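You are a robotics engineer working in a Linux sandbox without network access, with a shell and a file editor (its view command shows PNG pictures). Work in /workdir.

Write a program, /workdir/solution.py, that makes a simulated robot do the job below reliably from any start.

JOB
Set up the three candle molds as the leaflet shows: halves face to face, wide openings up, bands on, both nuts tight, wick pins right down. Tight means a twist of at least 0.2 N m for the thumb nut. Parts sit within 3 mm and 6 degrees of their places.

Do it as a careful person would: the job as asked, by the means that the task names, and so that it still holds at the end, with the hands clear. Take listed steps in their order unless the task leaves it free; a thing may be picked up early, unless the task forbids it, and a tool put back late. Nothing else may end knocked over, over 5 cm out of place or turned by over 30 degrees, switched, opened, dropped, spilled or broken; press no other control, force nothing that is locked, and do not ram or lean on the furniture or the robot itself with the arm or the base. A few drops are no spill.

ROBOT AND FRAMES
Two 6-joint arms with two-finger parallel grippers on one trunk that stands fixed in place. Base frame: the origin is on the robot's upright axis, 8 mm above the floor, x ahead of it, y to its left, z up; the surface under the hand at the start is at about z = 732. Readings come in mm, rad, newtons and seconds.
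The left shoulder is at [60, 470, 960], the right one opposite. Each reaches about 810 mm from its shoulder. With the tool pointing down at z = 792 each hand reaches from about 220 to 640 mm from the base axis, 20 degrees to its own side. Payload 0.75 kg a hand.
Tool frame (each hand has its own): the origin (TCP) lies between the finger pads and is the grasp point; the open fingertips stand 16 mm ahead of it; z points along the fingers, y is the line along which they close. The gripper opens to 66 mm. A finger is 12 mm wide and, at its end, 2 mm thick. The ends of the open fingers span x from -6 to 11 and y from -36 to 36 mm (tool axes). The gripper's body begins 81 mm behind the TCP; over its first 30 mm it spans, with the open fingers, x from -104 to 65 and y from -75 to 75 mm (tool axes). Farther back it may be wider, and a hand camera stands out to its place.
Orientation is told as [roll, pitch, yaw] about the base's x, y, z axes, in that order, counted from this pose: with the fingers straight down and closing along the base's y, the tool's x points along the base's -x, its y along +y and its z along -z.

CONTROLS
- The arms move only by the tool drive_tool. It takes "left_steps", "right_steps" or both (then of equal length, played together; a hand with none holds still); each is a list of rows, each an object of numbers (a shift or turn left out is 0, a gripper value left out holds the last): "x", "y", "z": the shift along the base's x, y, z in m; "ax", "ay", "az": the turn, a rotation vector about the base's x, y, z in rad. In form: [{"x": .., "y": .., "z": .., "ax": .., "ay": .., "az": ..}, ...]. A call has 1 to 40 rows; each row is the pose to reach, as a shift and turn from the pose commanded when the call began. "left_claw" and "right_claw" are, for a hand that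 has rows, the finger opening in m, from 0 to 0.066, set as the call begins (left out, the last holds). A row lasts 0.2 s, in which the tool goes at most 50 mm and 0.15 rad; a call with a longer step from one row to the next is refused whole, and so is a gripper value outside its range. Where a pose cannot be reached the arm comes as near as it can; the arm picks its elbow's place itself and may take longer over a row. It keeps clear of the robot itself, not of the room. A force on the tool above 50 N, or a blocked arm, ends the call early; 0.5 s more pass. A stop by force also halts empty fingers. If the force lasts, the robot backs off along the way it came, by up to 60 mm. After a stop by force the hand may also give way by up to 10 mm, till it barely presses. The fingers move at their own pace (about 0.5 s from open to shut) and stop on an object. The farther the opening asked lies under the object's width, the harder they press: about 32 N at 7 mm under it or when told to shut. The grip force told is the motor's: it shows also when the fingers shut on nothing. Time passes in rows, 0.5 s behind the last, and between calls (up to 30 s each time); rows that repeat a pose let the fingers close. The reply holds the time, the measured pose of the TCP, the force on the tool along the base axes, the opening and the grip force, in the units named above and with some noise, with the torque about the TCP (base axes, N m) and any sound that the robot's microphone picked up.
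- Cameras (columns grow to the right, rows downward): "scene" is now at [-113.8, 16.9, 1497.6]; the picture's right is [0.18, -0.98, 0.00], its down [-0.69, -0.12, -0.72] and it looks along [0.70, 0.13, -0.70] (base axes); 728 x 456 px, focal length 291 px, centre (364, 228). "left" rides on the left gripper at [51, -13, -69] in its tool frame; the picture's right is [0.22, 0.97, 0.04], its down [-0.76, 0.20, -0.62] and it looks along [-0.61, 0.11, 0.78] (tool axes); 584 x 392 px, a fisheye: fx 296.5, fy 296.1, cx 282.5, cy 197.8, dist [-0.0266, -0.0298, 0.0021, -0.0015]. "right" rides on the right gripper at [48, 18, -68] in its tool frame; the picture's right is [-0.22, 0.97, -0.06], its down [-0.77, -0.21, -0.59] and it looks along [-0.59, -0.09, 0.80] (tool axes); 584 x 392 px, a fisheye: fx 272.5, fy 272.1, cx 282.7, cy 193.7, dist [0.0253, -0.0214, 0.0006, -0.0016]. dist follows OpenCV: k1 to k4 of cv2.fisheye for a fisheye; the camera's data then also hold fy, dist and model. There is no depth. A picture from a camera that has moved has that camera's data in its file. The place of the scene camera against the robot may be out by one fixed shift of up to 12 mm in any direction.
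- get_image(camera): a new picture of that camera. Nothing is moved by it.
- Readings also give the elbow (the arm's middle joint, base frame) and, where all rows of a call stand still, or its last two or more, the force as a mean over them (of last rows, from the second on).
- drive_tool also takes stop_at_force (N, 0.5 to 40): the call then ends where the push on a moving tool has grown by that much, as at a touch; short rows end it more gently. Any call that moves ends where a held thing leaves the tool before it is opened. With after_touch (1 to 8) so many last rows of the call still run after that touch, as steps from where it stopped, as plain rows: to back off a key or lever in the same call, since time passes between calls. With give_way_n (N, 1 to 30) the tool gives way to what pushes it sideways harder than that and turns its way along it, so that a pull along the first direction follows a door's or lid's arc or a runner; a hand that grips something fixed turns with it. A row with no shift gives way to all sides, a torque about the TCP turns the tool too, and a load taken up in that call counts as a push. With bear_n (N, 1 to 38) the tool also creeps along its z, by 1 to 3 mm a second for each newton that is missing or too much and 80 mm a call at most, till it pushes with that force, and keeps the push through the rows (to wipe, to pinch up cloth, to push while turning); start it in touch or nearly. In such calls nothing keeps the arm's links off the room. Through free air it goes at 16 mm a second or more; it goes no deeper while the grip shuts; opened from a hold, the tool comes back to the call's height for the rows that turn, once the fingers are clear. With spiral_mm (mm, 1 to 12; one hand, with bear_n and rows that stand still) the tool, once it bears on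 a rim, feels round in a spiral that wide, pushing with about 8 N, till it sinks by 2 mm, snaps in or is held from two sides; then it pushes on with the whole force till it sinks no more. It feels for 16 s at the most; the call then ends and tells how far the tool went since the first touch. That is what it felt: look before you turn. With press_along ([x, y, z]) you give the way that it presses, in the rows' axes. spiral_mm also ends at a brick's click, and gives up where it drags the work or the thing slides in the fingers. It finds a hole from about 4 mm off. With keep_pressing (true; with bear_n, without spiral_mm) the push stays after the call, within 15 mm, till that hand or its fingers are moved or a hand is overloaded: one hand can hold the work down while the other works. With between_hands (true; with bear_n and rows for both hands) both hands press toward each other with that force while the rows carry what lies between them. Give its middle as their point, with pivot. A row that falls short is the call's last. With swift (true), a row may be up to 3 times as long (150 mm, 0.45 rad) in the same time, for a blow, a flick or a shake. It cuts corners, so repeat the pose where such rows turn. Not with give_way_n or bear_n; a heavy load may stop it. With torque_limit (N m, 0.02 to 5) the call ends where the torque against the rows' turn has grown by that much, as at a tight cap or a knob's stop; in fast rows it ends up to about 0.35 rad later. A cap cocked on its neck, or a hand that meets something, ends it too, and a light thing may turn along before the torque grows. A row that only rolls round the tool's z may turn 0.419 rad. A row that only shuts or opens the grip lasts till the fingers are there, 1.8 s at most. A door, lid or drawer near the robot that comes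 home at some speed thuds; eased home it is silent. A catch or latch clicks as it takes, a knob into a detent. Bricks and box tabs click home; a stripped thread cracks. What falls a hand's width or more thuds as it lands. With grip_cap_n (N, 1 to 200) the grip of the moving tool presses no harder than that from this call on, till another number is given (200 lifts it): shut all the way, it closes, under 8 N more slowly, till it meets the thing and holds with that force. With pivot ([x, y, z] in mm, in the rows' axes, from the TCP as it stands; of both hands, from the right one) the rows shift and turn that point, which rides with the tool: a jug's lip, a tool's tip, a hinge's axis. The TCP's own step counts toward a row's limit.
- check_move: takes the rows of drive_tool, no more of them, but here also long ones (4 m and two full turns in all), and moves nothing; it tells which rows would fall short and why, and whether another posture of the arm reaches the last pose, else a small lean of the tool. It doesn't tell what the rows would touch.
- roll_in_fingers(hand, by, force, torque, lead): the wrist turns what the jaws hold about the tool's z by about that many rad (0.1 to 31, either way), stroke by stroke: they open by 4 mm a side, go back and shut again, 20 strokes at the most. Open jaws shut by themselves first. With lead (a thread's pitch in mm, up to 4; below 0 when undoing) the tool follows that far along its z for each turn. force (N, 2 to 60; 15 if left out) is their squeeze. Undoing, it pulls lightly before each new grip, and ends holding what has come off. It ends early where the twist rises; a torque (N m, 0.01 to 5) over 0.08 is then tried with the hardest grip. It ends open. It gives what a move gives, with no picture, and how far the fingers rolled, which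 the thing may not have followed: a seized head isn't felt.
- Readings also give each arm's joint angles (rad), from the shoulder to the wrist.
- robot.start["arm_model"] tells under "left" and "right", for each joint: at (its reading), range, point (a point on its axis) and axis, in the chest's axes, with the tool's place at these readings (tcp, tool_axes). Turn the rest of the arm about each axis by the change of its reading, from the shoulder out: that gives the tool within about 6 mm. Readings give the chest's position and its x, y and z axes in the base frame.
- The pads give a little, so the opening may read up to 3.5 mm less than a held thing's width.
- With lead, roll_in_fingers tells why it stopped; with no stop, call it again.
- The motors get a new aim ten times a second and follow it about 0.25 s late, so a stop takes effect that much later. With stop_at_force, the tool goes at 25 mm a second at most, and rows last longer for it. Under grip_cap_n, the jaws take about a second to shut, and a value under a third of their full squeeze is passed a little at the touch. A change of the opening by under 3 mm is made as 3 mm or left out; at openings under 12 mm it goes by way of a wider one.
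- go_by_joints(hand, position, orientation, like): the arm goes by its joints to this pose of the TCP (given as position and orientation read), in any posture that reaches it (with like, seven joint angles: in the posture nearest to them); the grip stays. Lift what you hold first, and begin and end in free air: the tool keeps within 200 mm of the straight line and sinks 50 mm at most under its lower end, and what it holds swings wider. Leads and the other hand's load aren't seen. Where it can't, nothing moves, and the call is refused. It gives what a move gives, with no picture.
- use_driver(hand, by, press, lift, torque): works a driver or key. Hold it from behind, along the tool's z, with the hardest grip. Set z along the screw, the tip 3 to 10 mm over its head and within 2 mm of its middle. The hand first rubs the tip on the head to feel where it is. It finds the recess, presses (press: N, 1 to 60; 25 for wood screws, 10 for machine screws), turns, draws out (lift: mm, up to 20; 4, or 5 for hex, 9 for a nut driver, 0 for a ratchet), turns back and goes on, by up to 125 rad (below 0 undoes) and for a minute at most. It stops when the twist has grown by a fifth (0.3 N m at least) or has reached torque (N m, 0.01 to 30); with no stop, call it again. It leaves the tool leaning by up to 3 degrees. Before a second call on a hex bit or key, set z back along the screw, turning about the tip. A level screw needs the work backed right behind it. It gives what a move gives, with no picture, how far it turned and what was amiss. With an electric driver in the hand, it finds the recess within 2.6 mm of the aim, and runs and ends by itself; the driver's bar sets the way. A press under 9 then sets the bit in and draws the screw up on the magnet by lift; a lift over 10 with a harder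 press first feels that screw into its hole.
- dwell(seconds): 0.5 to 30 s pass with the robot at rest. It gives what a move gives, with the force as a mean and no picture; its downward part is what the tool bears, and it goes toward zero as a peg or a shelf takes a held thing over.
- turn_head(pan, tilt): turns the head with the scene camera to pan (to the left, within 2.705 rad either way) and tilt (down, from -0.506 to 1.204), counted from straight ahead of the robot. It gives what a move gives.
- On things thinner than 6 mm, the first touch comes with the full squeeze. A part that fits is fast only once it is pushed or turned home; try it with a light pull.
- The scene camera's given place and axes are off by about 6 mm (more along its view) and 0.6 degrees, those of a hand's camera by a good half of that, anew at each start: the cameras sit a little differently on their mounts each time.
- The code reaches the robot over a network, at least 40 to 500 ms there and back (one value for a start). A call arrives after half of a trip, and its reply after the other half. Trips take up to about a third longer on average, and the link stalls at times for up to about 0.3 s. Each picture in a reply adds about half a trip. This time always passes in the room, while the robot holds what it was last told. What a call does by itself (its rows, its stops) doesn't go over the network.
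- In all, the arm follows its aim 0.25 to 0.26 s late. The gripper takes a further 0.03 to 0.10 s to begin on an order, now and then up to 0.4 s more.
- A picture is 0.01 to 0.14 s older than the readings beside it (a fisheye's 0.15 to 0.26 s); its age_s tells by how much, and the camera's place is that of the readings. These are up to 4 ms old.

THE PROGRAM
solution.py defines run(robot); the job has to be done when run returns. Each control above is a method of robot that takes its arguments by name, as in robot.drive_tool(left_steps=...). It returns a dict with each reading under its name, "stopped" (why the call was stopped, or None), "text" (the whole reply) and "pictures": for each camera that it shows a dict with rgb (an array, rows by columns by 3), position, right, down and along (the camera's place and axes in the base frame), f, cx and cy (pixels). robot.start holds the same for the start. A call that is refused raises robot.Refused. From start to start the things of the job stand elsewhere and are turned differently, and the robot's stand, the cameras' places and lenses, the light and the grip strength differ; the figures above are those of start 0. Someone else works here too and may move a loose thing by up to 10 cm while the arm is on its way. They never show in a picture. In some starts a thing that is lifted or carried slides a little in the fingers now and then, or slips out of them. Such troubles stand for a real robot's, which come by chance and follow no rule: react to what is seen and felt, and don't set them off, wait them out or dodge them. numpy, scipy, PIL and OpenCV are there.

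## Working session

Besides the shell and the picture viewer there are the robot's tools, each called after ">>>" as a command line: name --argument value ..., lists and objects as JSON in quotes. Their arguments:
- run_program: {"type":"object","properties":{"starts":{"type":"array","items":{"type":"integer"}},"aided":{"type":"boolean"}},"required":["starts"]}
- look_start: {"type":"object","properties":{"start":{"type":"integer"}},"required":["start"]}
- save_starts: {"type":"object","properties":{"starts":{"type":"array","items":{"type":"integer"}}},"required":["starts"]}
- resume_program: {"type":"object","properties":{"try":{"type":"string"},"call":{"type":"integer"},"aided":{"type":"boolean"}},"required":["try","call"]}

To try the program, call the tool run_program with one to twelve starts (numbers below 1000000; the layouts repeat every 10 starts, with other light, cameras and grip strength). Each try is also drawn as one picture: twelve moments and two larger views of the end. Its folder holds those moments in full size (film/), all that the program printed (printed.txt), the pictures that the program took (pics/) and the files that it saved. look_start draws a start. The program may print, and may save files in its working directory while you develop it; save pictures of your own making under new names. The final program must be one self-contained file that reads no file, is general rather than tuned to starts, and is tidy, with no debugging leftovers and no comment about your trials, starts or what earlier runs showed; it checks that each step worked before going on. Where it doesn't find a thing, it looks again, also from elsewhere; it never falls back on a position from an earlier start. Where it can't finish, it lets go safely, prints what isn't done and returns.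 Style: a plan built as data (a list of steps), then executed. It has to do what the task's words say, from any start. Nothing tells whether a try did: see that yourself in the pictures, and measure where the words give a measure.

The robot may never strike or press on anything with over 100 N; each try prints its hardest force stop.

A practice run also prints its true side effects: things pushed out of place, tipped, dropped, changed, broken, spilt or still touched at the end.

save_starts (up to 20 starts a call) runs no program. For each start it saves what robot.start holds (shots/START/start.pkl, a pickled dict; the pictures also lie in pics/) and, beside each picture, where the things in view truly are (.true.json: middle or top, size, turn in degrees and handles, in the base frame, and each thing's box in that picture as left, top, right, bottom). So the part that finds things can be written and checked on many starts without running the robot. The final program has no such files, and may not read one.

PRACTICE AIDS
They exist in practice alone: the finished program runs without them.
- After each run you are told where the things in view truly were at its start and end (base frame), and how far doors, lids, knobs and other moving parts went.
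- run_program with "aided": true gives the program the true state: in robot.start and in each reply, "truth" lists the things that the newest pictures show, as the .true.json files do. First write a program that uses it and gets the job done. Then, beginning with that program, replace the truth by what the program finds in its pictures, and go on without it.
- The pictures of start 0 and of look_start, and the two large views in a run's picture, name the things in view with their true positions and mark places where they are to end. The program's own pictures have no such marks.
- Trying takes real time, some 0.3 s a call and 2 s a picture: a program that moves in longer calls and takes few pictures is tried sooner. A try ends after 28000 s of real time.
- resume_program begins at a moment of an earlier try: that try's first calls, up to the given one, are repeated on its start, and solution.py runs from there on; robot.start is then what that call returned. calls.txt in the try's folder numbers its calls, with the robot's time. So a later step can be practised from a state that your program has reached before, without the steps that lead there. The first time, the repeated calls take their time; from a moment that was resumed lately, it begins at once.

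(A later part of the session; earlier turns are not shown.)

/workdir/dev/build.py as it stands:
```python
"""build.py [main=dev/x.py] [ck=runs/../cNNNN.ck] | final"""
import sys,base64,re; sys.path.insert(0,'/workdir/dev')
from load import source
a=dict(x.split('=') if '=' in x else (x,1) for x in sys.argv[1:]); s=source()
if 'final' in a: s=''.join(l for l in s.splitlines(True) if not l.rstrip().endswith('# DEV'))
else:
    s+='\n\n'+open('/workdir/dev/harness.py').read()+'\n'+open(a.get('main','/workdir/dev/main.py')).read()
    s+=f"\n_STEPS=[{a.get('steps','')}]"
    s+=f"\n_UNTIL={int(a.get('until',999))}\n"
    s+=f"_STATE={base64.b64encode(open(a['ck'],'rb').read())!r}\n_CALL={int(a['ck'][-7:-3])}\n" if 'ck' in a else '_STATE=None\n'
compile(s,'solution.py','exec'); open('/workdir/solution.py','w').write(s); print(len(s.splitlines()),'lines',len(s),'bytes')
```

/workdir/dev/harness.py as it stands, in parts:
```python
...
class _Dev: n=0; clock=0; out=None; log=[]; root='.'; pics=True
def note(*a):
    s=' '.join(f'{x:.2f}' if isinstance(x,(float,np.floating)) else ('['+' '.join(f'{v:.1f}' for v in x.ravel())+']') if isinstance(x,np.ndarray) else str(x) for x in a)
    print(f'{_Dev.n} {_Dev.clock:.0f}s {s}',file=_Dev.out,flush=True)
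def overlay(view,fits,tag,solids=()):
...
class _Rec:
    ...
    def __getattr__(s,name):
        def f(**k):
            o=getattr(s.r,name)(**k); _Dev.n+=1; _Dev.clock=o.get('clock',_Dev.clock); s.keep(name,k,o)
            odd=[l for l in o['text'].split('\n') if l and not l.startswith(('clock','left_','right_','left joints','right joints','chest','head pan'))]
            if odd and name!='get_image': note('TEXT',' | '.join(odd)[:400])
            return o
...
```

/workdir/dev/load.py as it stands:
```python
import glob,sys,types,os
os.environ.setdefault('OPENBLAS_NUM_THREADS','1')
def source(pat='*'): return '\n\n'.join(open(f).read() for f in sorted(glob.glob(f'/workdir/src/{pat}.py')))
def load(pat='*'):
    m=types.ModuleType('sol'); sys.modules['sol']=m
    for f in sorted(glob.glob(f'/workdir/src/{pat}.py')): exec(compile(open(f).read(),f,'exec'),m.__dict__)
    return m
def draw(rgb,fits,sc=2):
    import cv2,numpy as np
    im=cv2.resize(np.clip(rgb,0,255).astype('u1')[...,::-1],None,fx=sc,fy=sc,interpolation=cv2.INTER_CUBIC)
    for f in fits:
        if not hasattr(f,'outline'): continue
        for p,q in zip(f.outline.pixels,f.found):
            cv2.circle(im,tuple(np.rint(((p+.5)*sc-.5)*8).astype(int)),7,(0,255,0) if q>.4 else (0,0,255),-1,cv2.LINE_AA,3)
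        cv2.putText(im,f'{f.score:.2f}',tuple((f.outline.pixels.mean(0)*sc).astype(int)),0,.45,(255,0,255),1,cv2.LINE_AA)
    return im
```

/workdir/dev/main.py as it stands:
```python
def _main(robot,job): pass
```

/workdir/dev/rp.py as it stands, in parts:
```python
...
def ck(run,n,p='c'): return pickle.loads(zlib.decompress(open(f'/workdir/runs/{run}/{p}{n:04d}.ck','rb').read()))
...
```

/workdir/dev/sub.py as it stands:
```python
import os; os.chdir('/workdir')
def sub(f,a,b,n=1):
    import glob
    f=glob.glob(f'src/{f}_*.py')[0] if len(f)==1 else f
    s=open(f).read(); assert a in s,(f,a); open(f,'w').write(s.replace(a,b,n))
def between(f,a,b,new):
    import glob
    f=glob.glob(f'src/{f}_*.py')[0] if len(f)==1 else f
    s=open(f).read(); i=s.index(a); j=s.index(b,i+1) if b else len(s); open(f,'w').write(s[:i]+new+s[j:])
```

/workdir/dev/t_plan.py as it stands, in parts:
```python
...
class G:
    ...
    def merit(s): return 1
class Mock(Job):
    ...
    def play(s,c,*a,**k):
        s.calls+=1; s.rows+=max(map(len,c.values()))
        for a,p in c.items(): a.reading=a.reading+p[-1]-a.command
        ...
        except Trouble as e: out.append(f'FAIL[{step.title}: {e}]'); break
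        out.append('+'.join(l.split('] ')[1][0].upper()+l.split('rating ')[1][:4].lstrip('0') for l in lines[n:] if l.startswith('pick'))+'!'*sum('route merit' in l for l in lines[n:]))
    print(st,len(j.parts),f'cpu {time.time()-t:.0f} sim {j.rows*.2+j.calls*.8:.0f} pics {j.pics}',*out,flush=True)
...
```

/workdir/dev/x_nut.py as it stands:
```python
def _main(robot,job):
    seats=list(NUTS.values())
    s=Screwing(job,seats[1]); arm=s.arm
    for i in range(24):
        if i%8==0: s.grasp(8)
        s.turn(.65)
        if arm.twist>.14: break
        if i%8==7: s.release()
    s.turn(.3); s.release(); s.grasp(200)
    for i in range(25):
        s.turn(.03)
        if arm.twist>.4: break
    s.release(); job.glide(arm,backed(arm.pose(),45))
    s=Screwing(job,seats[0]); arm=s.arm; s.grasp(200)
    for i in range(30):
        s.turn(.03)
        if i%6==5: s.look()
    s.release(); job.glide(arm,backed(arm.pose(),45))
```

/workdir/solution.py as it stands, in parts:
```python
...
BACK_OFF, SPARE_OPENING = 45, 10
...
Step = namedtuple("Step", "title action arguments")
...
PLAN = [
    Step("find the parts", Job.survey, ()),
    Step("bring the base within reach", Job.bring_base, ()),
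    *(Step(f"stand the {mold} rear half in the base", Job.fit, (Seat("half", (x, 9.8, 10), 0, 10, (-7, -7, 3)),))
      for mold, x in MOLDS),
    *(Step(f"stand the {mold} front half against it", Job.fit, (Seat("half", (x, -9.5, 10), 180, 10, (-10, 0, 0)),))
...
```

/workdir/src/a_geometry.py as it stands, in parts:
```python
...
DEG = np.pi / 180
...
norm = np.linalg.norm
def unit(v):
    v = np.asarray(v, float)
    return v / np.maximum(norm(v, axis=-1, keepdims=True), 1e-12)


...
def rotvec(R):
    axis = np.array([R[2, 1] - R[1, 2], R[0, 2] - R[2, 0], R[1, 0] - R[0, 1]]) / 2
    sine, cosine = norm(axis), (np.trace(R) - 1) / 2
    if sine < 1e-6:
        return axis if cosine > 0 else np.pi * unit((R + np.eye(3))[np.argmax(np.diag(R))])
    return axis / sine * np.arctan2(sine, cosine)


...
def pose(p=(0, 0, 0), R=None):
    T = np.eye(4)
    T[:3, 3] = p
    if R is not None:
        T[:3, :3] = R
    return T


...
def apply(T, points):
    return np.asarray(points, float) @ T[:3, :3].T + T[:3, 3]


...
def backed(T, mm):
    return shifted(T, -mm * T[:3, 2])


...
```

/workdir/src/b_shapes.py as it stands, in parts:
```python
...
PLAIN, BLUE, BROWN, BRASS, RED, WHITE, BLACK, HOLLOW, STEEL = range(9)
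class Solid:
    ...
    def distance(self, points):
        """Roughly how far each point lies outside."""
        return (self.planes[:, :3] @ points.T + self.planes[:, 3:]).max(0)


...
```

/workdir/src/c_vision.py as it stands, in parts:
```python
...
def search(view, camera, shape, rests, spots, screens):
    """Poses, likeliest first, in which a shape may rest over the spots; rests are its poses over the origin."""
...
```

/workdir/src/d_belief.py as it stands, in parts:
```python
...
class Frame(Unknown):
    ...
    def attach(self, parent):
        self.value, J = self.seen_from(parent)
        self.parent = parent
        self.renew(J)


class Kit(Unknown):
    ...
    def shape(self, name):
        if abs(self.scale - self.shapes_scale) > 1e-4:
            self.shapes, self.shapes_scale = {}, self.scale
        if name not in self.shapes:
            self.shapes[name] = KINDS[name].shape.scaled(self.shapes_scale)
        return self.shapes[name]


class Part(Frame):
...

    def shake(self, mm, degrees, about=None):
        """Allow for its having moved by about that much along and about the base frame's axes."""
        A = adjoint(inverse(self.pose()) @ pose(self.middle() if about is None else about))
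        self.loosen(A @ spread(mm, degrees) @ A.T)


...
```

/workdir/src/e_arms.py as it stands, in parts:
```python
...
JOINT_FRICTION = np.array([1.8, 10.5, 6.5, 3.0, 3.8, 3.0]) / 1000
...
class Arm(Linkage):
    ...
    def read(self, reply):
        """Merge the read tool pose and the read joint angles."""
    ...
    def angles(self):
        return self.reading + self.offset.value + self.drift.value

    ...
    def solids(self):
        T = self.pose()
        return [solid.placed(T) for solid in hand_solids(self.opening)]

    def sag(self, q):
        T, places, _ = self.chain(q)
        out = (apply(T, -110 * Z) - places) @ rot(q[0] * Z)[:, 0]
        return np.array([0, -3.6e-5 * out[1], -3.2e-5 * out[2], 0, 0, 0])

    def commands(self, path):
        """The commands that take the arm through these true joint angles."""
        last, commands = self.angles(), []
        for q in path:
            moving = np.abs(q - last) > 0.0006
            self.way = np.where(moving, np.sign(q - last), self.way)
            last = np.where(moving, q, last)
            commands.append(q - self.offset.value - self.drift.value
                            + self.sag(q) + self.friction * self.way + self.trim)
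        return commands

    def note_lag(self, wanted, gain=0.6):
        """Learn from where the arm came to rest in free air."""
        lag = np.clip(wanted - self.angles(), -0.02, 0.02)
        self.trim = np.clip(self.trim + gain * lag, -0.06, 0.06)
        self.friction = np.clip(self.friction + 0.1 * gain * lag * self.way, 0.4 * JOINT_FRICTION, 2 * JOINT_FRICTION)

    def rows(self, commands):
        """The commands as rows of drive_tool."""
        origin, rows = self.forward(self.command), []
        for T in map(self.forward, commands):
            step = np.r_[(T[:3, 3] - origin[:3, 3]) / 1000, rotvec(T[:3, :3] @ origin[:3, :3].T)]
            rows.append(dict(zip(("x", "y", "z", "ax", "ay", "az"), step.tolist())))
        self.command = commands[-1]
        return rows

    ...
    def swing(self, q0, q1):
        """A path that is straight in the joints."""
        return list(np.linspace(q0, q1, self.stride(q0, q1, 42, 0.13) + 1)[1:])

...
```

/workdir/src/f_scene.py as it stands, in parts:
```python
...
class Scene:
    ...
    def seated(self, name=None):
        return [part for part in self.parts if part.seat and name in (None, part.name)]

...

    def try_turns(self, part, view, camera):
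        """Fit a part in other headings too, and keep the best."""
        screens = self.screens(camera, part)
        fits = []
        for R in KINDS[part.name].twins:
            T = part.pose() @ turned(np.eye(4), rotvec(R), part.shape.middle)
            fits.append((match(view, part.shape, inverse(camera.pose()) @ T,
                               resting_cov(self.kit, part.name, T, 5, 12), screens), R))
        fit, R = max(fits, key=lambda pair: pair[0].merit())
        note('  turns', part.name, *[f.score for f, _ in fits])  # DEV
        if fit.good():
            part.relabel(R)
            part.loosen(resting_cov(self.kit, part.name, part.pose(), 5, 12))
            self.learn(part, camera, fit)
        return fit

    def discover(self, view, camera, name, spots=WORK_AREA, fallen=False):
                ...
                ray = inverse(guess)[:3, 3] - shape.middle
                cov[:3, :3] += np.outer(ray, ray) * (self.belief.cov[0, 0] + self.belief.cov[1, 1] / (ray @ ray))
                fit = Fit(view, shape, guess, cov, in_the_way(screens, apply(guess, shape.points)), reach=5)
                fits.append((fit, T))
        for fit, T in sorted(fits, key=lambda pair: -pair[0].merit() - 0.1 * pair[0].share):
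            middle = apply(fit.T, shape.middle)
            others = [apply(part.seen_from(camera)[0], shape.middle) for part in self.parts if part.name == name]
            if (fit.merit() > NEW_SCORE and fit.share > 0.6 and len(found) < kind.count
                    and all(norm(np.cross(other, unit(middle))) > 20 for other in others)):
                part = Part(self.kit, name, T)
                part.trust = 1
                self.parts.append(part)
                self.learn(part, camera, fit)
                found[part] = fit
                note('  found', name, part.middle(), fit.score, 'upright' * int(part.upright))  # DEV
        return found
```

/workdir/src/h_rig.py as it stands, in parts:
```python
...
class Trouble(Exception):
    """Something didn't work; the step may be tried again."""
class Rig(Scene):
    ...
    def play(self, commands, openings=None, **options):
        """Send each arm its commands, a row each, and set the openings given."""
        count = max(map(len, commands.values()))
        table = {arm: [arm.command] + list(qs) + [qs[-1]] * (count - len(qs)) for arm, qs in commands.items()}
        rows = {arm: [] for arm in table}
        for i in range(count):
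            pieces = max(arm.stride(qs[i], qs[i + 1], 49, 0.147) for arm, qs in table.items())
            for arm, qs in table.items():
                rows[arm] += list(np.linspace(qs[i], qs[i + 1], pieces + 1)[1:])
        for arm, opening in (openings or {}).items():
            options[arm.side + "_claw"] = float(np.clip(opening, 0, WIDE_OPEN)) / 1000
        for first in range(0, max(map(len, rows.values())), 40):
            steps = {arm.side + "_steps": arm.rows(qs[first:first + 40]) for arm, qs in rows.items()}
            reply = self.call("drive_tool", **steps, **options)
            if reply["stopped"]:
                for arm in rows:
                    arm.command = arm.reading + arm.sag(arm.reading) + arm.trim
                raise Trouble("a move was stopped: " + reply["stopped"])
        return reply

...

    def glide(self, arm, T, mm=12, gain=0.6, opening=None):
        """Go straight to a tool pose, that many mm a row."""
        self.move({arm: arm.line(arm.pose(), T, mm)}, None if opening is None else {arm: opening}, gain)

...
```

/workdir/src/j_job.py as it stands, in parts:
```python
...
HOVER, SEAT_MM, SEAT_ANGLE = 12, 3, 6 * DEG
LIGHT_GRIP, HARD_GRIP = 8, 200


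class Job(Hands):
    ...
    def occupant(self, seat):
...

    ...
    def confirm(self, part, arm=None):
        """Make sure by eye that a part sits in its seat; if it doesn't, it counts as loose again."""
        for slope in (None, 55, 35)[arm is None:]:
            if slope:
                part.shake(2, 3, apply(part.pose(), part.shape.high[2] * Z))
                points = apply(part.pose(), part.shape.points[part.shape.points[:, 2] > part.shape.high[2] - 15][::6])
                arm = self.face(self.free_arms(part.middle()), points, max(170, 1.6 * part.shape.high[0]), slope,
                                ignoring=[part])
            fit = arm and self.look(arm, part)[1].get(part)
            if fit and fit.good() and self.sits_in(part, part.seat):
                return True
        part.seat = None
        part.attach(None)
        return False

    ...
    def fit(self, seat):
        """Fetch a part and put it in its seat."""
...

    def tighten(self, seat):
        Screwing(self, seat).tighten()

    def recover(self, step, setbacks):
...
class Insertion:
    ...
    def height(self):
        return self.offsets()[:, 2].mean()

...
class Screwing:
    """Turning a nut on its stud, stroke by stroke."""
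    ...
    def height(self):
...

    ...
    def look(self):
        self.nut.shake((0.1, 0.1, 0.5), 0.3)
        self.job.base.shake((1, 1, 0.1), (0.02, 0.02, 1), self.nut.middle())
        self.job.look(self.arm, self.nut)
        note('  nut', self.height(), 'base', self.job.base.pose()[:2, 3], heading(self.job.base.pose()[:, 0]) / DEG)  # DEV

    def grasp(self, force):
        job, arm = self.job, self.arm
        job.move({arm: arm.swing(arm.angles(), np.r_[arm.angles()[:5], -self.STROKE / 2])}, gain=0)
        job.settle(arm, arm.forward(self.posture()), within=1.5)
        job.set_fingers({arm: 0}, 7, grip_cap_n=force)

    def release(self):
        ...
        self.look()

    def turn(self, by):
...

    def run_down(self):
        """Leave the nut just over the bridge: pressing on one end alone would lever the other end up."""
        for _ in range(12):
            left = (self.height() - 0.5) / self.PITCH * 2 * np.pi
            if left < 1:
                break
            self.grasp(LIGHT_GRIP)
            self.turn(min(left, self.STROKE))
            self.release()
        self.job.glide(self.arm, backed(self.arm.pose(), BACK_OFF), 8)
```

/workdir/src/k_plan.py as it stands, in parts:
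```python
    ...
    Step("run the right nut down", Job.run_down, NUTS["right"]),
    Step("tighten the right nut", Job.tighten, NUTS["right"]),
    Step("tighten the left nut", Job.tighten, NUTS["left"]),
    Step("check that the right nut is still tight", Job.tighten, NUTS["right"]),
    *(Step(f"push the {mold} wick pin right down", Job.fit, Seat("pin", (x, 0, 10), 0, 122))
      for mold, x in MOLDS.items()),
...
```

```bash
cd /workdir && cat v/plan.txt; grep -v ' look \|sink\|doubt' runs/019_start0/trace.txt | cut -c1-150
```

```text
0 17 cpu 62 sim 1208 pics 126   L.93 L1.00 L.60 L.55 L.66 L.92+L.62 R.68 R1.00 R.59 L.95 L1.00 R.83+L1.00  R1.00  R.48 R.64 R.64
4 17 cpu 50 sim 1260 pics 136  L1.00! L.93 L1.00 L.60 L.65 L.70 L.70+L.65 R.71 R.88 R.36+R.87 L1.00 L1.00! R.84+L1.00  R.99  R.51 R.69 R.62
409 0s ===== 2 stand the left rear half in the base cpu 0
430 1090s TEXT left hand out of reach, approached as far as the arm can: row 7 (row 7: the arm would meet the robot's body; short by 9.0 mm and 0.035 
431 1090s SETBACK no half is to be seen
447 1144s   sits half [4.7 4.0 -4.2 4.7 4.4 -3.2] [0.9 -1.4 0.7]
451 1166s   sits half [-0.3 -0.8 -2.2 -0.3 -0.3 -1.9] [-0.3 -0.6 0.8]
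460 1199s   sits half [0.1 -0.4 -2.0 0.1 0.5 -1.4] [0.3 -1.0 1.3]
465 1221s   sits half [0.6 0.3 -1.9 0.6 -0.3 -2.4] [-0.0 0.7 -0.9]
465 1221s ===== 2 stand the left rear half in the base cpu 25
469 1241s   turns half 0.97 0.89 0.76 0.64 0.44 0.47 0.44 0.56 0.60 0.76 0.46 0.62 0.47 0.44 0.44 0.56 0.75 0.96
469 1241s   sits half [-0.4 -0.8 -1.1 -0.4 -0.8 -1.1] [1.0 -0.0 -0.0]
469 1241s ===== 3 stand the middle rear half in the base cpu 27
471 1251s   turns half 0.61 0.39 0.39 0.46 0.50 0.48 0.34 0.45 0.41 0.51 0.40 0.44 0.51 0.48 0.58 0.72 0.50 0.50
471 1251s   sits half [-49.5 -33.3 0.2 -110.5 1.3 1.1] [1.3 -1.0 120.9]
473 1258s   turns half 0.51 0.89 0.88 0.00 0.44 0.73 0.55 0.49 0.64 0.53 0.64 0.95 0.26 0.72 0.84 0.52 0.48 0.72
475 1264s SETBACK the half can't be moved out of the way
490 1327s   sits half [1.0 -1.4 -2.3 1.0 -1.4 -3.0] [0.7 1.0 0.1]
492 1333s   sits half [-1.4 4.1 -3.9 -1.6 0.5 -6.1] [2.7 2.9 -5.1]
496 1352s   sits half [1.0 -0.3 -2.4 1.0 -0.5 -2.2] [0.8 -0.3 -0.2]
501 1373s ===== 2 stand the left rear half in the base cpu 45
505 1391s   turns half 0.72 0.74 0.52 0.50 0.38 0.39 0.58 0.43 0.66 0.57 0.65 0.40 0.55 0.55 0.45 0.55 0.47 0.99
505 1391s   sits half [-1.2 -2.0 -0.9 -1.2 -3.6 -0.8] [0.6 -0.1 -2.2]
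507 1400s   turns half 0.77 0.68 0.60 0.40 0.48 0.56 0.65 0.64 0.95 0.94 0.82 0.70 0.60 0.45 0.45 0.55 0.62 0.69
507 1400s   sits half [41.8 -22.7 -0.0 -36.4 -8.9 0.5] [1.1 -0.1 160.1]
510 1411s   turns half 0.65 0.59 0.45 0.43 0.51 0.47 0.45 0.40 0.50 0.46 0.53 0.67 0.35 0.37 0.43 0.42 0.36 0.53
510 1411s   lost half [250.3 -69.1 784.5]
513 1423s   turns half 0.98 0.85 0.77 0.67 0.49 0.56 0.50 0.61 0.73 0.68 0.68 0.64 0.45 0.35 0.58 0.58 0.79 0.90
513 1423s   sits half [81.4 0.3 -0.2 81.4 0.3 -0.3] [-0.2 0.2 -0.0]
515 1428s   turns half 0.93 0.89 0.78 0.56 0.51 0.53 0.50 0.56 0.72 0.72 0.71 0.64 0.46 0.52 0.55 0.55 0.59 0.85
516 1433s TEXT left hand out of reach, approached as far as the arm can: row 2 (row 2: joint 6 at its end (1 is at the shoulder); short by 7.0 mm and 
517 1433s SETBACK the half can't be moved out of the way
520 1438s TEXT left hand out of reach, approached as far as the arm can: row 1 (row 1: joint 6 at its end (1 is at the shoulder); short by 25.0 mm and
522 1439s TEXT left hand out of reach, approached as far as the arm can: row 1 (row 1: joint 6 at its end (1 is at the shoulder); short by 17.0 mm and
526 1454s TEXT left hand out of reach, approached as far as the arm can: row 1 (row 1: joint 6 at its end (1 is at the shoulder); short by 25.0 mm and
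527 1457s TEXT left hand out of reach, approached as far as the arm can: row 9 (row 9: joint 2 at its end (1 is at the shoulder); short by 18.0 mm and
529 1460s TEXT left hand out of reach, approached as far as the arm can: row 1 (row 1: joint 2 at its end (1 is at the shoulder); short by 11.0 mm and
530 1463s TEXT left hand out of reach, approached as far as the arm can: row 13 (row 13: the arm would meet the robot's body; short by 16.0 mm and 0.0
531 1463s ===== 2 stand the left rear half in the base cpu 63
532 1467s TEXT left hand out of reach, approached as far as the arm can: row 6 (row 6: joint 2 at its end (1 is at the shoulder); short by 12.0 mm and
533 1467s   turns half 0.80 0.60 0.27 0.00 0.82 0.91 0.70 0.81 0.61 0.72 0.00 0.00 0.00 0.00 0.86 0.65 0.00 0.75
533 1467s   sits half [31.5 -27.3 15.0 -3.1 12.6 15.3] [0.8 -0.0 81.8]
534 1473s TEXT stops so far: 1, the hardest at 52 N | stopped in row 6 (left hand): the force on the tool passed its limit at 52 N (the readings are f
534 1473s SETBACK a move was stopped: stopped in row 6 (left hand): the force on the tool passed its limit at 52 N (the readings are from after the st
535 1474s TEXT stops so far: 1, the hardest at 52 N
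536 1476s TEXT stops so far: 1, the hardest at 52 N
537 1479s TEXT stops so far: 1, the hardest at 52 N
539 1485s TEXT stops so far: 1, the hardest at 52 N
540 1491s TEXT stops so far: 1, the hardest at 52 N
541 1491s ===== 2 stand the left rear half in the base cpu 68
542 1497s TEXT stops so far: 1, the hardest at 52 N
543 1504s TEXT stops so far: 1, the hardest at 52 N
544 1504s   turns half 0.50 0.43 0.33 0.38 0.26 0.51 0.23 0.24 0.27 0.70 0.41 0.27 0.48 0.40 0.20 0.28 0.34 0.32
544 1504s   sits half [26.6 10.9 13.6 -8.1 -29.1 14.0] [-1.6 0.6 -81.9]
545 1513s TEXT stops so far: 1, the hardest at 52 N
546 1513s   turns half 0.65 0.56 0.63 0.42 0.39 0.57 0.52 0.39 0.55 0.58 0.50 0.37 0.44 0.45 0.62 0.57 0.56 0.50
546 1513s   lost half [255.6 97.1 783.8]
547 1522s TEXT stops so far: 1, the hardest at 52 N
548 1522s   turns half 0.55 0.50 0.45 0.55 0.47 0.38 0.34 0.43 0.40 0.45 0.51 0.50 0.33 0.36 0.35 0.33 0.45 0.40
548 1522s   lost half [272.4 15.2 783.2]
549 1532s TEXT stops so far: 1, the hardest at 52 N
550 1532s   turns half 0.83 0.64 0.67 0.38 0.37 0.41 0.42 0.36 0.35 0.58 0.60 0.51 0.42 0.45 0.49 0.45 0.47 0.45
550 1532s   sits half [122.3 -19.5 0.5 41.7 -21.2 1.2] [-1.6 0.5 -177.5]
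551 1537s TEXT stops so far: 1, the hardest at 52 N
552 1537s   turns half 0.78 0.54 0.60 0.26 0.38 0.44 0.39 0.43 0.36 0.53 0.22 0.54 0.26 0.34 0.46 0.45 0.48 0.44
553 1545s TEXT stops so far: 1, the hardest at 52 N
554 1545s SETBACK the half can't be moved out of the way
555 1547s TEXT stops so far: 1, the hardest at 52 N
556 1549s TEXT stops so far: 1, the hardest at 52 N
557 1557s TEXT stops so far: 1, the hardest at 52 N
559 1567s TEXT stops so far: 1, the hardest at 52 N
560 1572s TEXT stops so far: 1, the hardest at 52 N
561 1572s ===== 2 stand the left rear half in the base cpu 85
562 1578s TEXT stops so far: 1, the hardest at 52 N
563 1586s TEXT stops so far: 1, the hardest at 52 N
564 1586s   turns half 0.33 0.45 0.50 0.70 0.66 0.55 0.55 0.49 0.51 0.37 0.37 0.59 0.62 0.73 0.76 0.76 0.63 0.42
564 1586s   sits half [44.5 2.6 -7.1 -30.5 -18.0 -6.7] [-0.5 -0.7 -149.3]
565 1597s TEXT stops so far: 1, the hardest at 52 N
566 1597s   turns half 0.90 0.65 0.53 0.36 0.40 0.43 0.41 0.46 0.54 0.64 0.50 0.36 0.42 0.43 0.48 0.46 0.51 0.56
566 1597s   sits half [122.7 -19.9 0.3 42.0 -20.5 1.0] [-1.5 1.7 -179.1]
567 1602s TEXT stops so far: 1, the hardest at 52 N
568 1602s   turns half 0.88 0.64 0.56 0.25 0.52 0.31 0.41 0.41 0.52 0.72 0.56 0.21 0.33 0.38 0.45 0.56 0.50 0.54
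569 1609s TEXT stops so far: 1, the hardest at 52 N
570 1609s SETBACK the half can't be moved out of the way
571 1611s TEXT stops so far: 1, the hardest at 52 N
572 1613s TEXT stops so far: 1, the hardest at 52 N
573 1621s TEXT stops so far: 1, the hardest at 52 N
575 1630s TEXT stops so far: 1, the hardest at 52 N
576 1636s TEXT stops so far: 1, the hardest at 52 N
577 1636s ===== 2 stand the left rear half in the base cpu 96
578 1643s TEXT stops so far: 1, the hardest at 52 N
579 1653s TEXT stops so far: 1, the hardest at 52 N
580 1653s   turns half 0.90 0.75 0.55 0.39 0.46 0.45 0.44 0.45 0.49 0.66 0.55 0.48 0.49 0.49 0.53 0.48 0.51 0.72
580 1653s   sits half [39.8 -18.1 -11.0 -40.8 -20.0 -10.4] [-1.2 -1.1 -177.3]
581 1658s TEXT stops so far: 1, the hardest at 52 N
582 1658s   turns half 0.95 0.67 0.65 0.40 0.40 0.44 0.43 0.45 0.52 0.54 0.24 0.56 0.42 0.33 0.48 0.48 0.54 0.59
582 1658s   sits half [122.6 -19.8 0.1 41.9 -20.7 0.6] [-1.2 2.1 -178.8]
583 1663s TEXT stops so far: 1, the hardest at 52 N
584 1663s   turns half 0.91 0.56 0.63 0.30 0.27 0.37 0.47 0.42 0.52 0.68 0.50 0.55 0.35 0.30 0.49 0.49 0.55 0.55
585 1674s TEXT stops so far: 1, the hardest at 52 N
586 1676s TEXT stops so far: 1, the hardest at 52 N
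587 1676s SETBACK the half can't be moved out of the way
588 1678s TEXT stops so far: 1, the hardest at 52 N
589 1679s TEXT stops so far: 1, the hardest at 52 N
590 1688s TEXT stops so far: 1, the hardest at 52 N
592 1697s TEXT stops so far: 1, the hardest at 52 N
593 1702s TEXT stops so far: 1, the hardest at 52 N
594 1702s ===== 2 stand the left rear half in the base cpu 106
595 1708s TEXT stops so far: 1, the hardest at 52 N
596 1714s TEXT stops so far: 1, the hardest at 52 N
597 1714s   turns half 0.67 0.43 0.32 0.45 0.46 0.41 0.49 0.50 0.51 0.57 0.42 0.43 0.50 0.51 0.48 0.50 0.52 0.53
597 1714s   lost half [250.6 97.2 783.8]
598 1719s TEXT stops so far: 1, the hardest at 52 N
599 1719s   turns half 0.71 0.44 0.25 0.30 0.41 0.42 0.46 0.50 0.50 0.49 0.43 0.40 0.41 0.51 0.51 0.51 0.51 0.56
599 1719s   sits half [121.2 -20.4 0.5 40.5 -21.1 0.8] [-0.6 1.9 -179.0]
600 1725s TEXT stops so far: 1, the hardest at 52 N
601 1725s   turns half 0.82 0.52 0.41 0.45 0.31 0.59 0.54 0.52 0.55 0.77 0.42 0.52 0.45 0.47 0.56 0.55 0.50 0.56
602 1731s TEXT stops so far: 1, the hardest at 52 N
603 1731s SETBACK the half can't be moved out of the way
603 1731s ===== returned cpu 115
```

```bash
cd /workdir && grep -m2 'out of reach' runs/019_start0/trace.txt; python3 - <<'E'
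import sys; sys.path.insert(0,'dev')
from sub import *
sub('dev/harness.py',"'chest','head pan'","'chest','head pan','stops so far'")
sub('dev/harness.py',"def note(*a):","_print=print\ndef print(s): _print(s[:110])\ndef note(*a):")
sub('dev/harness.py',"    print(f'{_Dev.n}","    _print(f'{_Dev.n}")
between('h','''            if reply["stopped"]:''','    def glide','''            short = bool(reply["stopped"]) or "out of reach" in reply["text"]
            astray = [arm for arm in rows if short and (reply["stopped"] or np.abs(arm.strain()).max() > 0.025)]
            for arm in astray:
                arm.command = arm.command - arm.strain()
            if astray:
                raise Trouble("a move ended early: " + (reply["stopped"] or "out of reach"))

    def move(self, paths, openings=None, gain=0.6):
        """Follow paths of true joint angles and come to rest; with a gain, they end in free air."""
        self.play({arm: arm.commands(path + path[-1:]) for arm, path in paths.items()}, openings)
        for arm in paths:
            arm.note_lag(gain)

''')
between('e','''            commands.append(q - self.offset''','    def rows','''            commands.append(q - self.offset.value - self.drift.value
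                            + self.sag(q) + self.friction * self.way + self.trim)
        return list(np.clip(commands, self.limits[:, 0] + 0.03, self.limits[:, 1] - 0.03))

    def strain(self):
        """How much farther than usual the joints are behind their command."""
        return self.command - self.reading - self.sag(self.angles()) - self.trim

    def note_lag(self, gain):
        """Learn from where the arm came to rest in free air."""
        lag = np.clip(self.strain() - self.friction * self.way, -0.02, 0.02)
        self.trim = np.clip(self.trim + gain * lag, -0.08, 0.08)
        self.friction = np.clip(self.friction + 0.1 * gain * lag * self.way, 0.4 * JOINT_FRICTION, 2 * JOINT_FRICTION)

''')
sub('f','''    def try_turns(self''','''    def overlaps(self, shape, T, but=None):
        """Whether a shape at T would reach deep into a part that is known for certain."""
        points = apply(T, np.vstack([shape.points, (shape.points + shape.solids[0].centre) / 2][:1 + (shape.look == BLUE)]))
        return any(solid.distance(points).min() < -5 for part in self.parts
                   if part is not but and part.trust > 1 and part.name != "base" for solid in part.solids())

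    def try_turns(self''')
sub('f','''        fit, R = max(fits, key=lambda pair: pair[0].merit())
''','''        fit, R = max(fits, key=lambda pair: pair[0].merit() + 0.1 * pair[0].share
                     - self.overlaps(part.shape, camera.pose() @ pair[0].T, part))
''')
sub('f','''                    and all(norm(np.cross(other, unit(middle))) > 20 for other in others)):''','''                    and all(norm(np.cross(other, unit(middle))) > 20 for other in others)
                    and not self.overlaps(shape, T)):''')
sub('f','''        points = apply(T, np.vstack([shape.points, (shape.points + shape.solids[0].centre) / 2][:1 + (shape.look == BLUE)]))
''','''        points = apply(T, np.vstack([np.linspace(solid.centre, solid.corners, 5).reshape(-1, 3) for solid in shape.solids]))
''')
sub('f',"note('  turns', part.name, *[f.score for f, _ in fits])","note('  turns', part.name, fit.score, 'by', int(rotvec(R)[2] / DEG), 'next', max([f.score for f, _ in fits if norm(rotvec(f.T[:3, :3].T @ fit.T[:3, :3])) % (9 if part.name == 'half' else 2.7) > .7], default=0))")
E
python3 - <<'E'
import sys; sys.path.insert(0,'/workdir/dev')
from rp import *
j=ck('013_start0',409); print(j.arms[0].limits.T)
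for p in j.seated('half'):
    p.seat=min((s.seat for s in PLAN if s.seat and s.seat.name=='half'),key=lambda s:norm(np.subtract(s.place,p.seat.place)))
print([bool(j.occupant(s.seat)) for s in PLAN[2:13]],j.at)
open('/workdir/runs/013_start0/c0409.ck','wb').write(zlib.compress(pickle.dumps(j)))
E
python3 dev/build.py main=dev/x_nut.py ck=runs/013_start0/c0409.ck until=17
```

```text
430 1090s TEXT left hand out of reach, approached as far as the arm can: row 7 (row 7: the arm would meet the robot's body; short by 9.0 mm and 0.035 rad)
516 1433s TEXT left hand out of reach, approached as far as the arm can: row 2 (row 2: joint 6 at its end (1 is at the shoulder); short by 7.0 mm and 0.052 rad)
[[-3.05 -1.82  0.03 -3.05 -1.83 -3.05]
 [ 3.05  1.22  3.11  3.05  2.2   3.05]]
[True, True, True, True, True, True, True, True, True, True, True] 13
2224 lines 314288 bytes
```

>>> resume_program --try "013_start0" --call 409

```text
start 0: the program ran to its end; ended at 1941 s after 345 calls; force stops 0; side effects: none; picture: runs/020_start0/film.png
truly, at the start (base frame, mm): mold base middle [582.0, 75.0, 803.0], turned -92.0 degrees; mold half middle [728.0, 307.0, 775.0], turned -81.0 degrees; mold half middle [488.0, 536.0, 775.0], turned 11.0 degrees; mold half middle [490.0, 269.0, 775.0], turned -49.0 degrees; mold half middle [728.0, 394.0, 775.0], turned -105.0 degrees; mold half middle [416.0, 403.0, 775.0], turned -94.0 degrees; mold half middle [429.0, 338.0, 775.0], turned -24.0 degrees; mold band middle [528.0, -135.0, 747.0], turned 62.0 degrees; wick pin middle [608.0, -167.0, 806.0], turned -91.0 degrees; mold band middle [529.0, -225.0, 747.0], turned -69.0 degrees; wick pin middle [631.0, -218.0, 806.0], turned -80.0 degrees; mold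 band middle [500.0, -392.0, 739.0], turned 105.0 degrees; wick pin middle [640.0, -274.0, 806.0], turned -100.0 degrees; pouring plate middle [440.0, 36.0, 757.0], turned 85.0 degrees; pin bridge middle [372.0, 61.0, 752.0], turned 84.0 degrees; thumb nut middle [424.0, -155.0, 739.0], turned 19.0 degrees
truly, at the end (base frame, mm): mold base middle [261.0, 17.0, 803.0], turned -88.0 degrees; mold half middle [254.0, -64.0, 783.0], turned 92.0 degrees; mold half middle [276.0, -64.0, 783.0], turned -88.0 degrees; mold half middle [272.0, 18.0, 783.0], turned -88.0 degrees; mold half middle [251.0, 17.0, 783.0], turned 92.0 degrees; mold half middle [248.0, 98.0, 783.0], turned 92.0 degrees; mold half middle [269.0, 99.0, 783.0], turned -88.0 degrees; mold band middle [262.0, 18.0, 810.0], turned 92.0 degrees; wick pin middle [608.0, -167.0, 806.0], turned -91.0 degrees; mold band middle [259.0, 99.0, 810.0], turned 92.0 degrees; wick pin middle [630.0, -218.0, 806.0], turned -80.0 degrees; mold band middle [265.0, -64.0, 810.0], turned -88.0 degrees; wick pin middle [641.0, -277.0, 806.0], turned -100.0 degrees; pouring plate middle [262.0, 18.0, 830.0], turned -88.0 degrees; pin bridge middle [262.0, 18.0, 847.0], turned -88.0 degrees; thumb nut middle [256.0, 147.0, 866.0], turned 116.0 degrees
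Setback in 'set the left nut on its stud': the nut isn't where it was
```

```bash
cd /workdir && grep -v ' look \|sink\|doubt' runs/020_start0/trace.txt | cut -c1-120 | head -190
```

```text
409 0s ===== 13 set the left nut on its stud cpu 0
412 1049s   turns nut 0.97 by 0 next 0
414 1055s   direct 0 stopover 0.19 leaves [1.0]
414 1055s pick nut [298.4 -267.6 738.7] right rating 0.84 lean 28.00 width 26.85 camera above
420 1073s   width 25.10 of 26.85
422 1075s put down nut [384.0 48.0 731.8]
426 1086s   rests at 0.45
431 1101s   turns nut 0.93 by 0 next 0
431 1101s pick nut [385.3 47.7 735.6] left rating 1.00 lean 0.00 width 26.85 camera below
433 1107s SETBACK the nut isn't where it was
440 1133s ===== 13 set the left nut on its stud cpu 11
443 1145s   turns nut 0.19 by 0 next 0
443 1145s   lost nut [385.0 47.7 735.6]
443 1145s   found nut [327.2 44.4 736.2] 0.92 upright
446 1158s   turns nut 0.96 by 0 next 0
448 1166s   direct 0 stopover 0.16 leaves [1.0]
448 1166s pick nut [421.5 -159.5 737.8] right rating 0.76 lean 36.00 width 26.86 camera above
454 1186s   width 25.40 of 26.86
456 1188s put down nut [384.0 56.0 731.9]
460 1197s   rests at 0.18
465 1213s   turns nut 0.93 by 0 next 0
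465 1213s pick nut [387.8 57.4 736.0] left rating 1.00 lean 0.00 width 26.86 camera below
470 1225s   width 24.80 of 26.86
471 1227s ===== holding cpu 24
481 1256s   settled [-0.4 -0.5 11.1] attempt 1
484 1261s   home [-0.0 1.5 0.2]
487 1266s   sits nut [0.3 0.6 -0.5] [-0.4 -0.7 0.6]
487 1266s ===== 14 run the left nut down cpu 26
489 1273s   nut 8.41 base [262.0 14.5] -89.80
493 1289s   turned 5.186 lag 0.014 twist 0.05 open 26.4
495 1291s   nut 7.63 base [261.8 14.4] -89.79
501 1315s   turned 5.200 lag 0.004 twist -0.02 open 24.5
503 1317s   nut 6.50 base [261.8 14.6] -89.75
508 1340s   turned 5.190 lag 0.013 twist 0.05 open 26.4
510 1342s   nut 5.41 base [261.1 14.7] -89.57
515 1364s   turned 5.192 lag 0.010 twist 0.05 open 24.5
517 1366s   nut 4.41 base [261.0 14.9] -89.55
522 1389s   turned 5.190 lag 0.013 twist 0.02 open 26.0
524 1391s   nut 3.33 base [260.8 14.8] -89.43
529 1414s   turned 5.199 lag 0.001 twist 0.04 open 25.7
531 1416s   nut 2.57 base [260.8 15.4] -89.20
536 1439s   turned 5.196 lag 0.008 twist 0.09 open 25.1
538 1440s   nut 1.49 base [260.8 15.5] -89.24
543 1463s   turned 4.990 lag 0.004 twist 0.09 open 26.4
545 1464s   nut 0.10 base [261.1 15.3] -88.99
546 1468s ===== 15 set the right nut on its stud cpu 28
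548 1476s   turns nut 0.92 by 0 next 0
550 1482s   direct 0 stopover 0.36 leaves [1.0]
550 1482s pick nut [328.8 43.6 735.3] right rating 0.36 lean 28.00 width 26.86 camera below
559 1506s   width 24.80 of 26.86
561 1508s put down nut [312.0 -280.0 731.9]
565 1518s   rests at -0.94
569 1527s   turns nut 0.99 by 0 next 0
569 1527s pick nut [313.7 -279.2 736.5] right rating 1.00 lean 0.00 width 26.86 camera above
574 1539s   width 24.50 of 26.86
575 1541s ===== holding cpu 39
585 1566s   settled [-0.3 1.0 11.7] attempt 1
588 1571s   settled [-0.1 0.0 11.3] attempt 2
594 1578s   settled [0.4 -0.2 10.8] attempt 3
596 1582s   home [0.6 -0.4 -0.2]
599 1586s   sits nut [1.3 -0.4 -1.7] [-0.4 -5.1 0.4]
599 1586s ===== 16 run the right nut down cpu 40
602 1596s   nut 8.18 base [261.5 15.1] -88.93
606 1612s   turned 5.191 lag 0.003 twist 0.00 open 24.5
608 1614s   nut 6.79 base [261.9 15.1] -88.96
613 1636s   turned 5.194 lag 0.007 twist 0.04 open 26.4
615 1638s   nut 5.73 base [262.2 15.0] -89.06
620 1661s   turned 5.197 lag 0.005 twist 0.05 open 24.5
622 1663s   nut 4.73 base [262.2 15.2] -89.02
627 1686s   turned 5.192 lag 0.007 twist 0.02 open 26.4
629 1687s   nut 3.71 base [262.3 15.3] -89.10
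634 1710s   turned 5.194 lag 0.004 twist 0.05 open 24.5
636 1712s   nut 2.77 base [262.6 15.0] -88.91
641 1735s   turned 5.194 lag 0.004 twist -0.01 open 26.0
643 1736s   nut 1.89 base [262.7 15.1] -88.91
648 1759s   turned 5.195 lag 0.004 twist 0.00 open 24.5
650 1761s   nut 0.60 base [261.9 14.5] -88.79
651 1764s ===== 17 tighten the right nut cpu 42
654 1774s   nut 0.79 base [262.5 14.7] -88.77
658 1784s   turned 0.642 lag 0.005 twist 0.07 open 26.0
659 1786s   turned 0.645 lag 0.010 twist 0.08 open 26.0
660 1788s   turned 0.649 lag 0.011 twist 0.06 open 26.0
661 1790s   turned 0.651 lag 0.010 twist 0.01 open 26.0
662 1792s   turned 0.651 lag 0.009 twist -0.01 open 26.0
663 1794s   turned 0.654 lag 0.005 twist 0.02 open 26.0
664 1796s   turned 0.648 lag 0.007 twist 0.01 open 26.0
665 1798s   turned 0.654 lag 0.003 twist 0.01 open 26.0
667 1800s   nut -0.34 base [262.7 14.6] -88.80
673 1817s   turned 0.643 lag 0.006 twist -0.03 open 24.8
674 1819s   turned 0.646 lag 0.010 twist 0.06 open 24.5
675 1821s   turned 0.647 lag 0.013 twist 0.06 open 24.5
676 1823s   turned 0.647 lag 0.016 twist 0.03 open 24.5
677 1825s   turned 0.663 lag 0.003 twist -0.01 open 24.5
678 1827s   turned 0.647 lag 0.006 twist 0.01 open 24.8
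679 1829s   turned 0.648 lag 0.008 twist 0.04 open 24.5
680 1831s   turned 0.639 lag 0.019 twist 0.13 open 24.8
682 1833s   nut -1.15 base [263.4 14.6] -88.31
687 1850s   turned 0.628 lag 0.021 twist 0.15 open 24.8
688 1852s   turned 0.313 lag 0.008 twist 0.06 open 24.5
690 1854s   nut -0.53 base [262.5 15.0] -88.30
694 1862s   turned 0.011 lag 0.021 twist 0.13 open 25.4
695 1863s   turned 0.026 lag 0.025 twist 0.18 open 25.4
696 1864s   turned 0.026 lag 0.029 twist 0.16 open 25.4
697 1865s   turned 0.030 lag 0.029 twist 0.22 open 25.4
698 1866s   turned 0.026 lag 0.033 twist 0.24 open 25.4
699 1868s   turned 0.026 lag 0.037 twist 0.22 open 25.4
700 1869s   turned 0.031 lag 0.036 twist 0.34 open 25.4
701 1870s   turned 0.025 lag 0.041 twist 0.29 open 25.4
702 1871s   turned 0.028 lag 0.042 twist 0.32 open 25.4
703 1872s   turned 0.028 lag 0.044 twist 0.33 open 25.4
704 1874s   turned 0.028 lag 0.046 twist 0.34 open 25.4
705 1875s   turned 0.032 lag 0.044 twist 0.39 open 25.4
706 1876s   turned 0.024 lag 0.050 twist 0.37 open 25.4
707 1877s   turned 0.025 lag 0.055 twist 0.44 open 25.4
709 1879s   nut 0.05 base [263.4 14.5] -88.44
713 1892s   nut 0.89 base [263.4 14.8] -88.38
717 1900s   turned 0.024 lag 0.007 twist 0.05 open 25.1
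718 1901s   turned 0.030 lag 0.007 twist 0.04 open 25.1
719 1902s   turned 0.029 lag 0.008 twist 0.02 open 25.1
720 1903s   turned 0.035 lag 0.003 twist 0.03 open 25.1
721 1904s   turned 0.017 lag 0.016 twist 0.06 open 25.1
722 1905s   turned 0.039 lag 0.007 twist 0.05 open 25.1
723 1905s   nut 0.51 base [263.3 15.3] -88.36
724 1907s   turned 0.025 lag 0.012 twist 0.04 open 25.1
725 1908s   turned 0.031 lag 0.011 twist 0.03 open 25.1
726 1909s   turned 0.033 lag 0.008 twist 0.09 open 25.1
727 1911s   turned 0.033 lag 0.005 twist 0.02 open 25.1
728 1912s   turned 0.023 lag 0.012 twist 0.05 open 25.1
729 1913s   turned 0.030 lag 0.013 twist 0.00 open 25.1
730 1913s   nut 0.08 base [263.6 15.5] -88.44
731 1915s   turned 0.031 lag 0.011 twist 0.05 open 25.1
732 1916s   turned 0.030 lag 0.011 twist 0.05 open 25.1
733 1917s   turned 0.029 lag 0.012 twist 0.04 open 25.1
734 1918s   turned 0.021 lag 0.021 twist 0.07 open 25.1
735 1920s   turned 0.041 lag 0.010 twist 0.09 open 25.1
736 1921s   turned 0.021 lag 0.019 twist 0.07 open 25.1
737 1921s   nut 0.41 base [263.5 14.8] -88.55
738 1922s   turned 0.038 lag 0.011 twist 0.07 open 25.1
739 1924s   turned 0.021 lag 0.020 twist 0.11 open 25.1
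740 1925s   turned 0.037 lag 0.013 twist 0.05 open 25.1
741 1926s   turned 0.027 lag 0.016 twist 0.03 open 25.1
742 1927s   turned 0.037 lag 0.009 twist 0.02 open 24.8
743 1929s   turned 0.030 lag 0.009 twist 0.05 open 24.8
744 1929s   nut -0.30 base [263.3 15.2] -88.72
745 1930s   turned 0.021 lag 0.018 twist 0.09 open 24.8
746 1932s   turned 0.043 lag 0.005 twist 0.06 open 24.8
747 1933s   turned 0.023 lag 0.013 twist 0.11 open 24.8
748 1934s   turned 0.028 lag 0.014 twist 0.09 open 24.8
749 1935s   turned 0.042 lag 0.002 twist 0.06 open 24.8
750 1936s   turned 0.023 lag 0.010 twist 0.11 open 24.8
751 1936s   nut -0.50 base [263.6 15.3] -88.66
753 1939s   nut -0.58 base [263.7 15.3] -88.69
```

```bash
cd /workdir && python3 - <<'E'
import sys; sys.path.insert(0,'dev')
from sub import *
between('j','    def run_down(self):',None,'''    def leave(self):
        self.job.glide(self.arm, backed(self.arm.pose(), BACK_OFF), 8)

    def run_down(self):
        """Stop just over the bridge: pressing on one end alone would lever the other end up."""
        for stroke in range(12):
            left = (self.height() - 0.3) / self.PITCH * 2 * np.pi
            if left < 1 or stroke == 5 and self.height() > 6:
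                break
            self.grasp(LIGHT_GRIP)
            self.turn(min(left, self.STROKE))
            self.release()
        self.leave()
        if self.height() > 6:
            self.nut.unseat()
        if self.height() > 2:
            raise Trouble("the nut doesn't run down")

    def turn_till(self, twist, back=0):
        """Turn in steps that shrink as the twist at the wrist rises to that much, then turn back by some rad."""
        arm, twists = self.arm, [0]
        for _ in range(6):
            self.grasp(HARD_GRIP)
            twists, step = [0, 0], 0.04
            while np.mean(twists[-3:]) < twist and arm.angles()[5] < self.STROKE / 2 and not self.slipping(twists):
                self.turn(step)
                twists.append(arm.twist)
                step = np.clip(twist - arm.twist - 0.04, 0.03, 0.25) if max(twists[-2:]) > 0.13 else 0.25
            done = np.mean(twists[-3:]) >= twist or np.mean(twists[-8:]) > LEAST_TWIST
            if done and back:
                self.turn(max(-back, -self.STROKE / 2 - 0.3 - arm.angles()[5]))
            self.release()
            if done:
                break
        self.leave()
        if not done or self.height() > 2.5:
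            raise Trouble(f"the nut isn't tight: {np.mean(twists[-3:]):.2f} N m, {self.height():.1f} mm over the bridge")

    @staticmethod
    def slipping(twists):
        """Whether the twist has stopped rising although the nut bears."""
        return len(twists) > 24 and 0.18 < np.mean(twists[-8:]) < np.mean(twists[-24:-16]) + 0.02
''')
sub('j','''    def tighten(self, seat):
        Screwing(self, seat).tighten()
''','''    def touch_down(self, seat):
        Screwing(self, seat).turn_till(SNUG_TWIST, back=1.2)

    def tighten(self, seat):
        Screwing(self, seat).turn_till(TIGHT_TWIST)
''')
sub('j','LIGHT_GRIP, HARD_GRIP = 8, 200\n','''LIGHT_GRIP, HARD_GRIP = 10, 200
# Twists (N m) as read at the wrist, whose own friction makes up about 0.05 of them.
SNUG_TWIST, LEAST_TWIST, TIGHT_TWIST = 0.18, 0.28, 0.35
''')
sub('j','''        part.seat = None
        part.attach(None)
''','''        part.unseat()
''')
sub('d','''    def shake(self''','''    def unseat(self):
        self.seat = None
        self.attach(None)

    def shake(self''')
sub('j','self.nut.shake((0.1, 0.1, 0.5), 0.3)','self.nut.shake((0.1, 0.1, 0.4), 0.3)')
sub('j','''        job.move({arm: arm.swing(arm.angles(), np.r_[arm.angles()[:5], -self.STROKE / 2])}, gain=0)
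''','''        job.play({arm: [arm.command - (self.STROKE / 2 + arm.angles()[5]) * np.eye(6)[5]]})
''')
sub('k','''    Step("tighten the right nut", Job.tighten, NUTS["right"]),
    Step("tighten the left nut", Job.tighten, NUTS["left"]),
    Step("check that the right nut is still tight", Job.tighten, NUTS["right"]),
''','''    Step("bring the right nut onto the bridge", Job.touch_down, NUTS["right"]),
    Step("tighten the left nut", Job.tighten, NUTS["left"]),
    Step("tighten the right nut", Job.tighten, NUTS["right"]),
    Step("check that the left nut is still tight", Job.tighten, NUTS["left"]),
''')
E
cat > dev/summ.py <<'E'
"""summ.py run-prefix : one short block per start"""
import sys,glob,re
for d in sorted(glob.glob(f'/workdir/runs/{sys.argv[1]}*'),key=lambda d:int(d.split('start')[1])):
    try: L=open(d+'/trace.txt').read().split('\n')
    except OSError: print(d,'no trace'); continue
    steps=[]; odd=[]
    for l in L:
        w=l.split()
        m=re.search(r'===== (\d+) ',l)
        if m: steps.append([m[1],'',0,''])
        elif ' pick ' in l and steps: steps[-1][1]+=l.split('] ')[1][0].upper()
        elif ' settled ' in l: steps[-1][2]+=1
        elif ' turned ' in l and int(steps[-1][0])>17: steps[-1][3]='t'+w[7][1:]
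        elif ' sits ' in l:
            v=[float(x) for x in re.search(r'\[(.*?)\]',l)[1].split()]
            if max(map(abs,v))>2: odd.append(l)
        elif any(k in l for k in ('SETBACK','TEXT',' lost ','Error','File "')) or ('route merit' in l and float(w[4])<.3): odd.append(l)
        elif ' turns ' in l and float(w[4])-float(w[8])<.04 and float(w[4])>.68: odd.append(l)
    print(d.split('/')[-1],L[-2][:50],'|',' '.join(f'{a}{b}{c if c>1 else ""}{e}' for a,b,c,e in steps))
    for l in odd[:int(sys.argv[2]) if len(sys.argv)>2 else 10]: print('    ',re.sub(r'\s+',' ',l).replace('out of reach, approached as far as the arm can','short')[:150])
E
python3 dev/build.py
```

```text
2247 lines 108718 bytes
```

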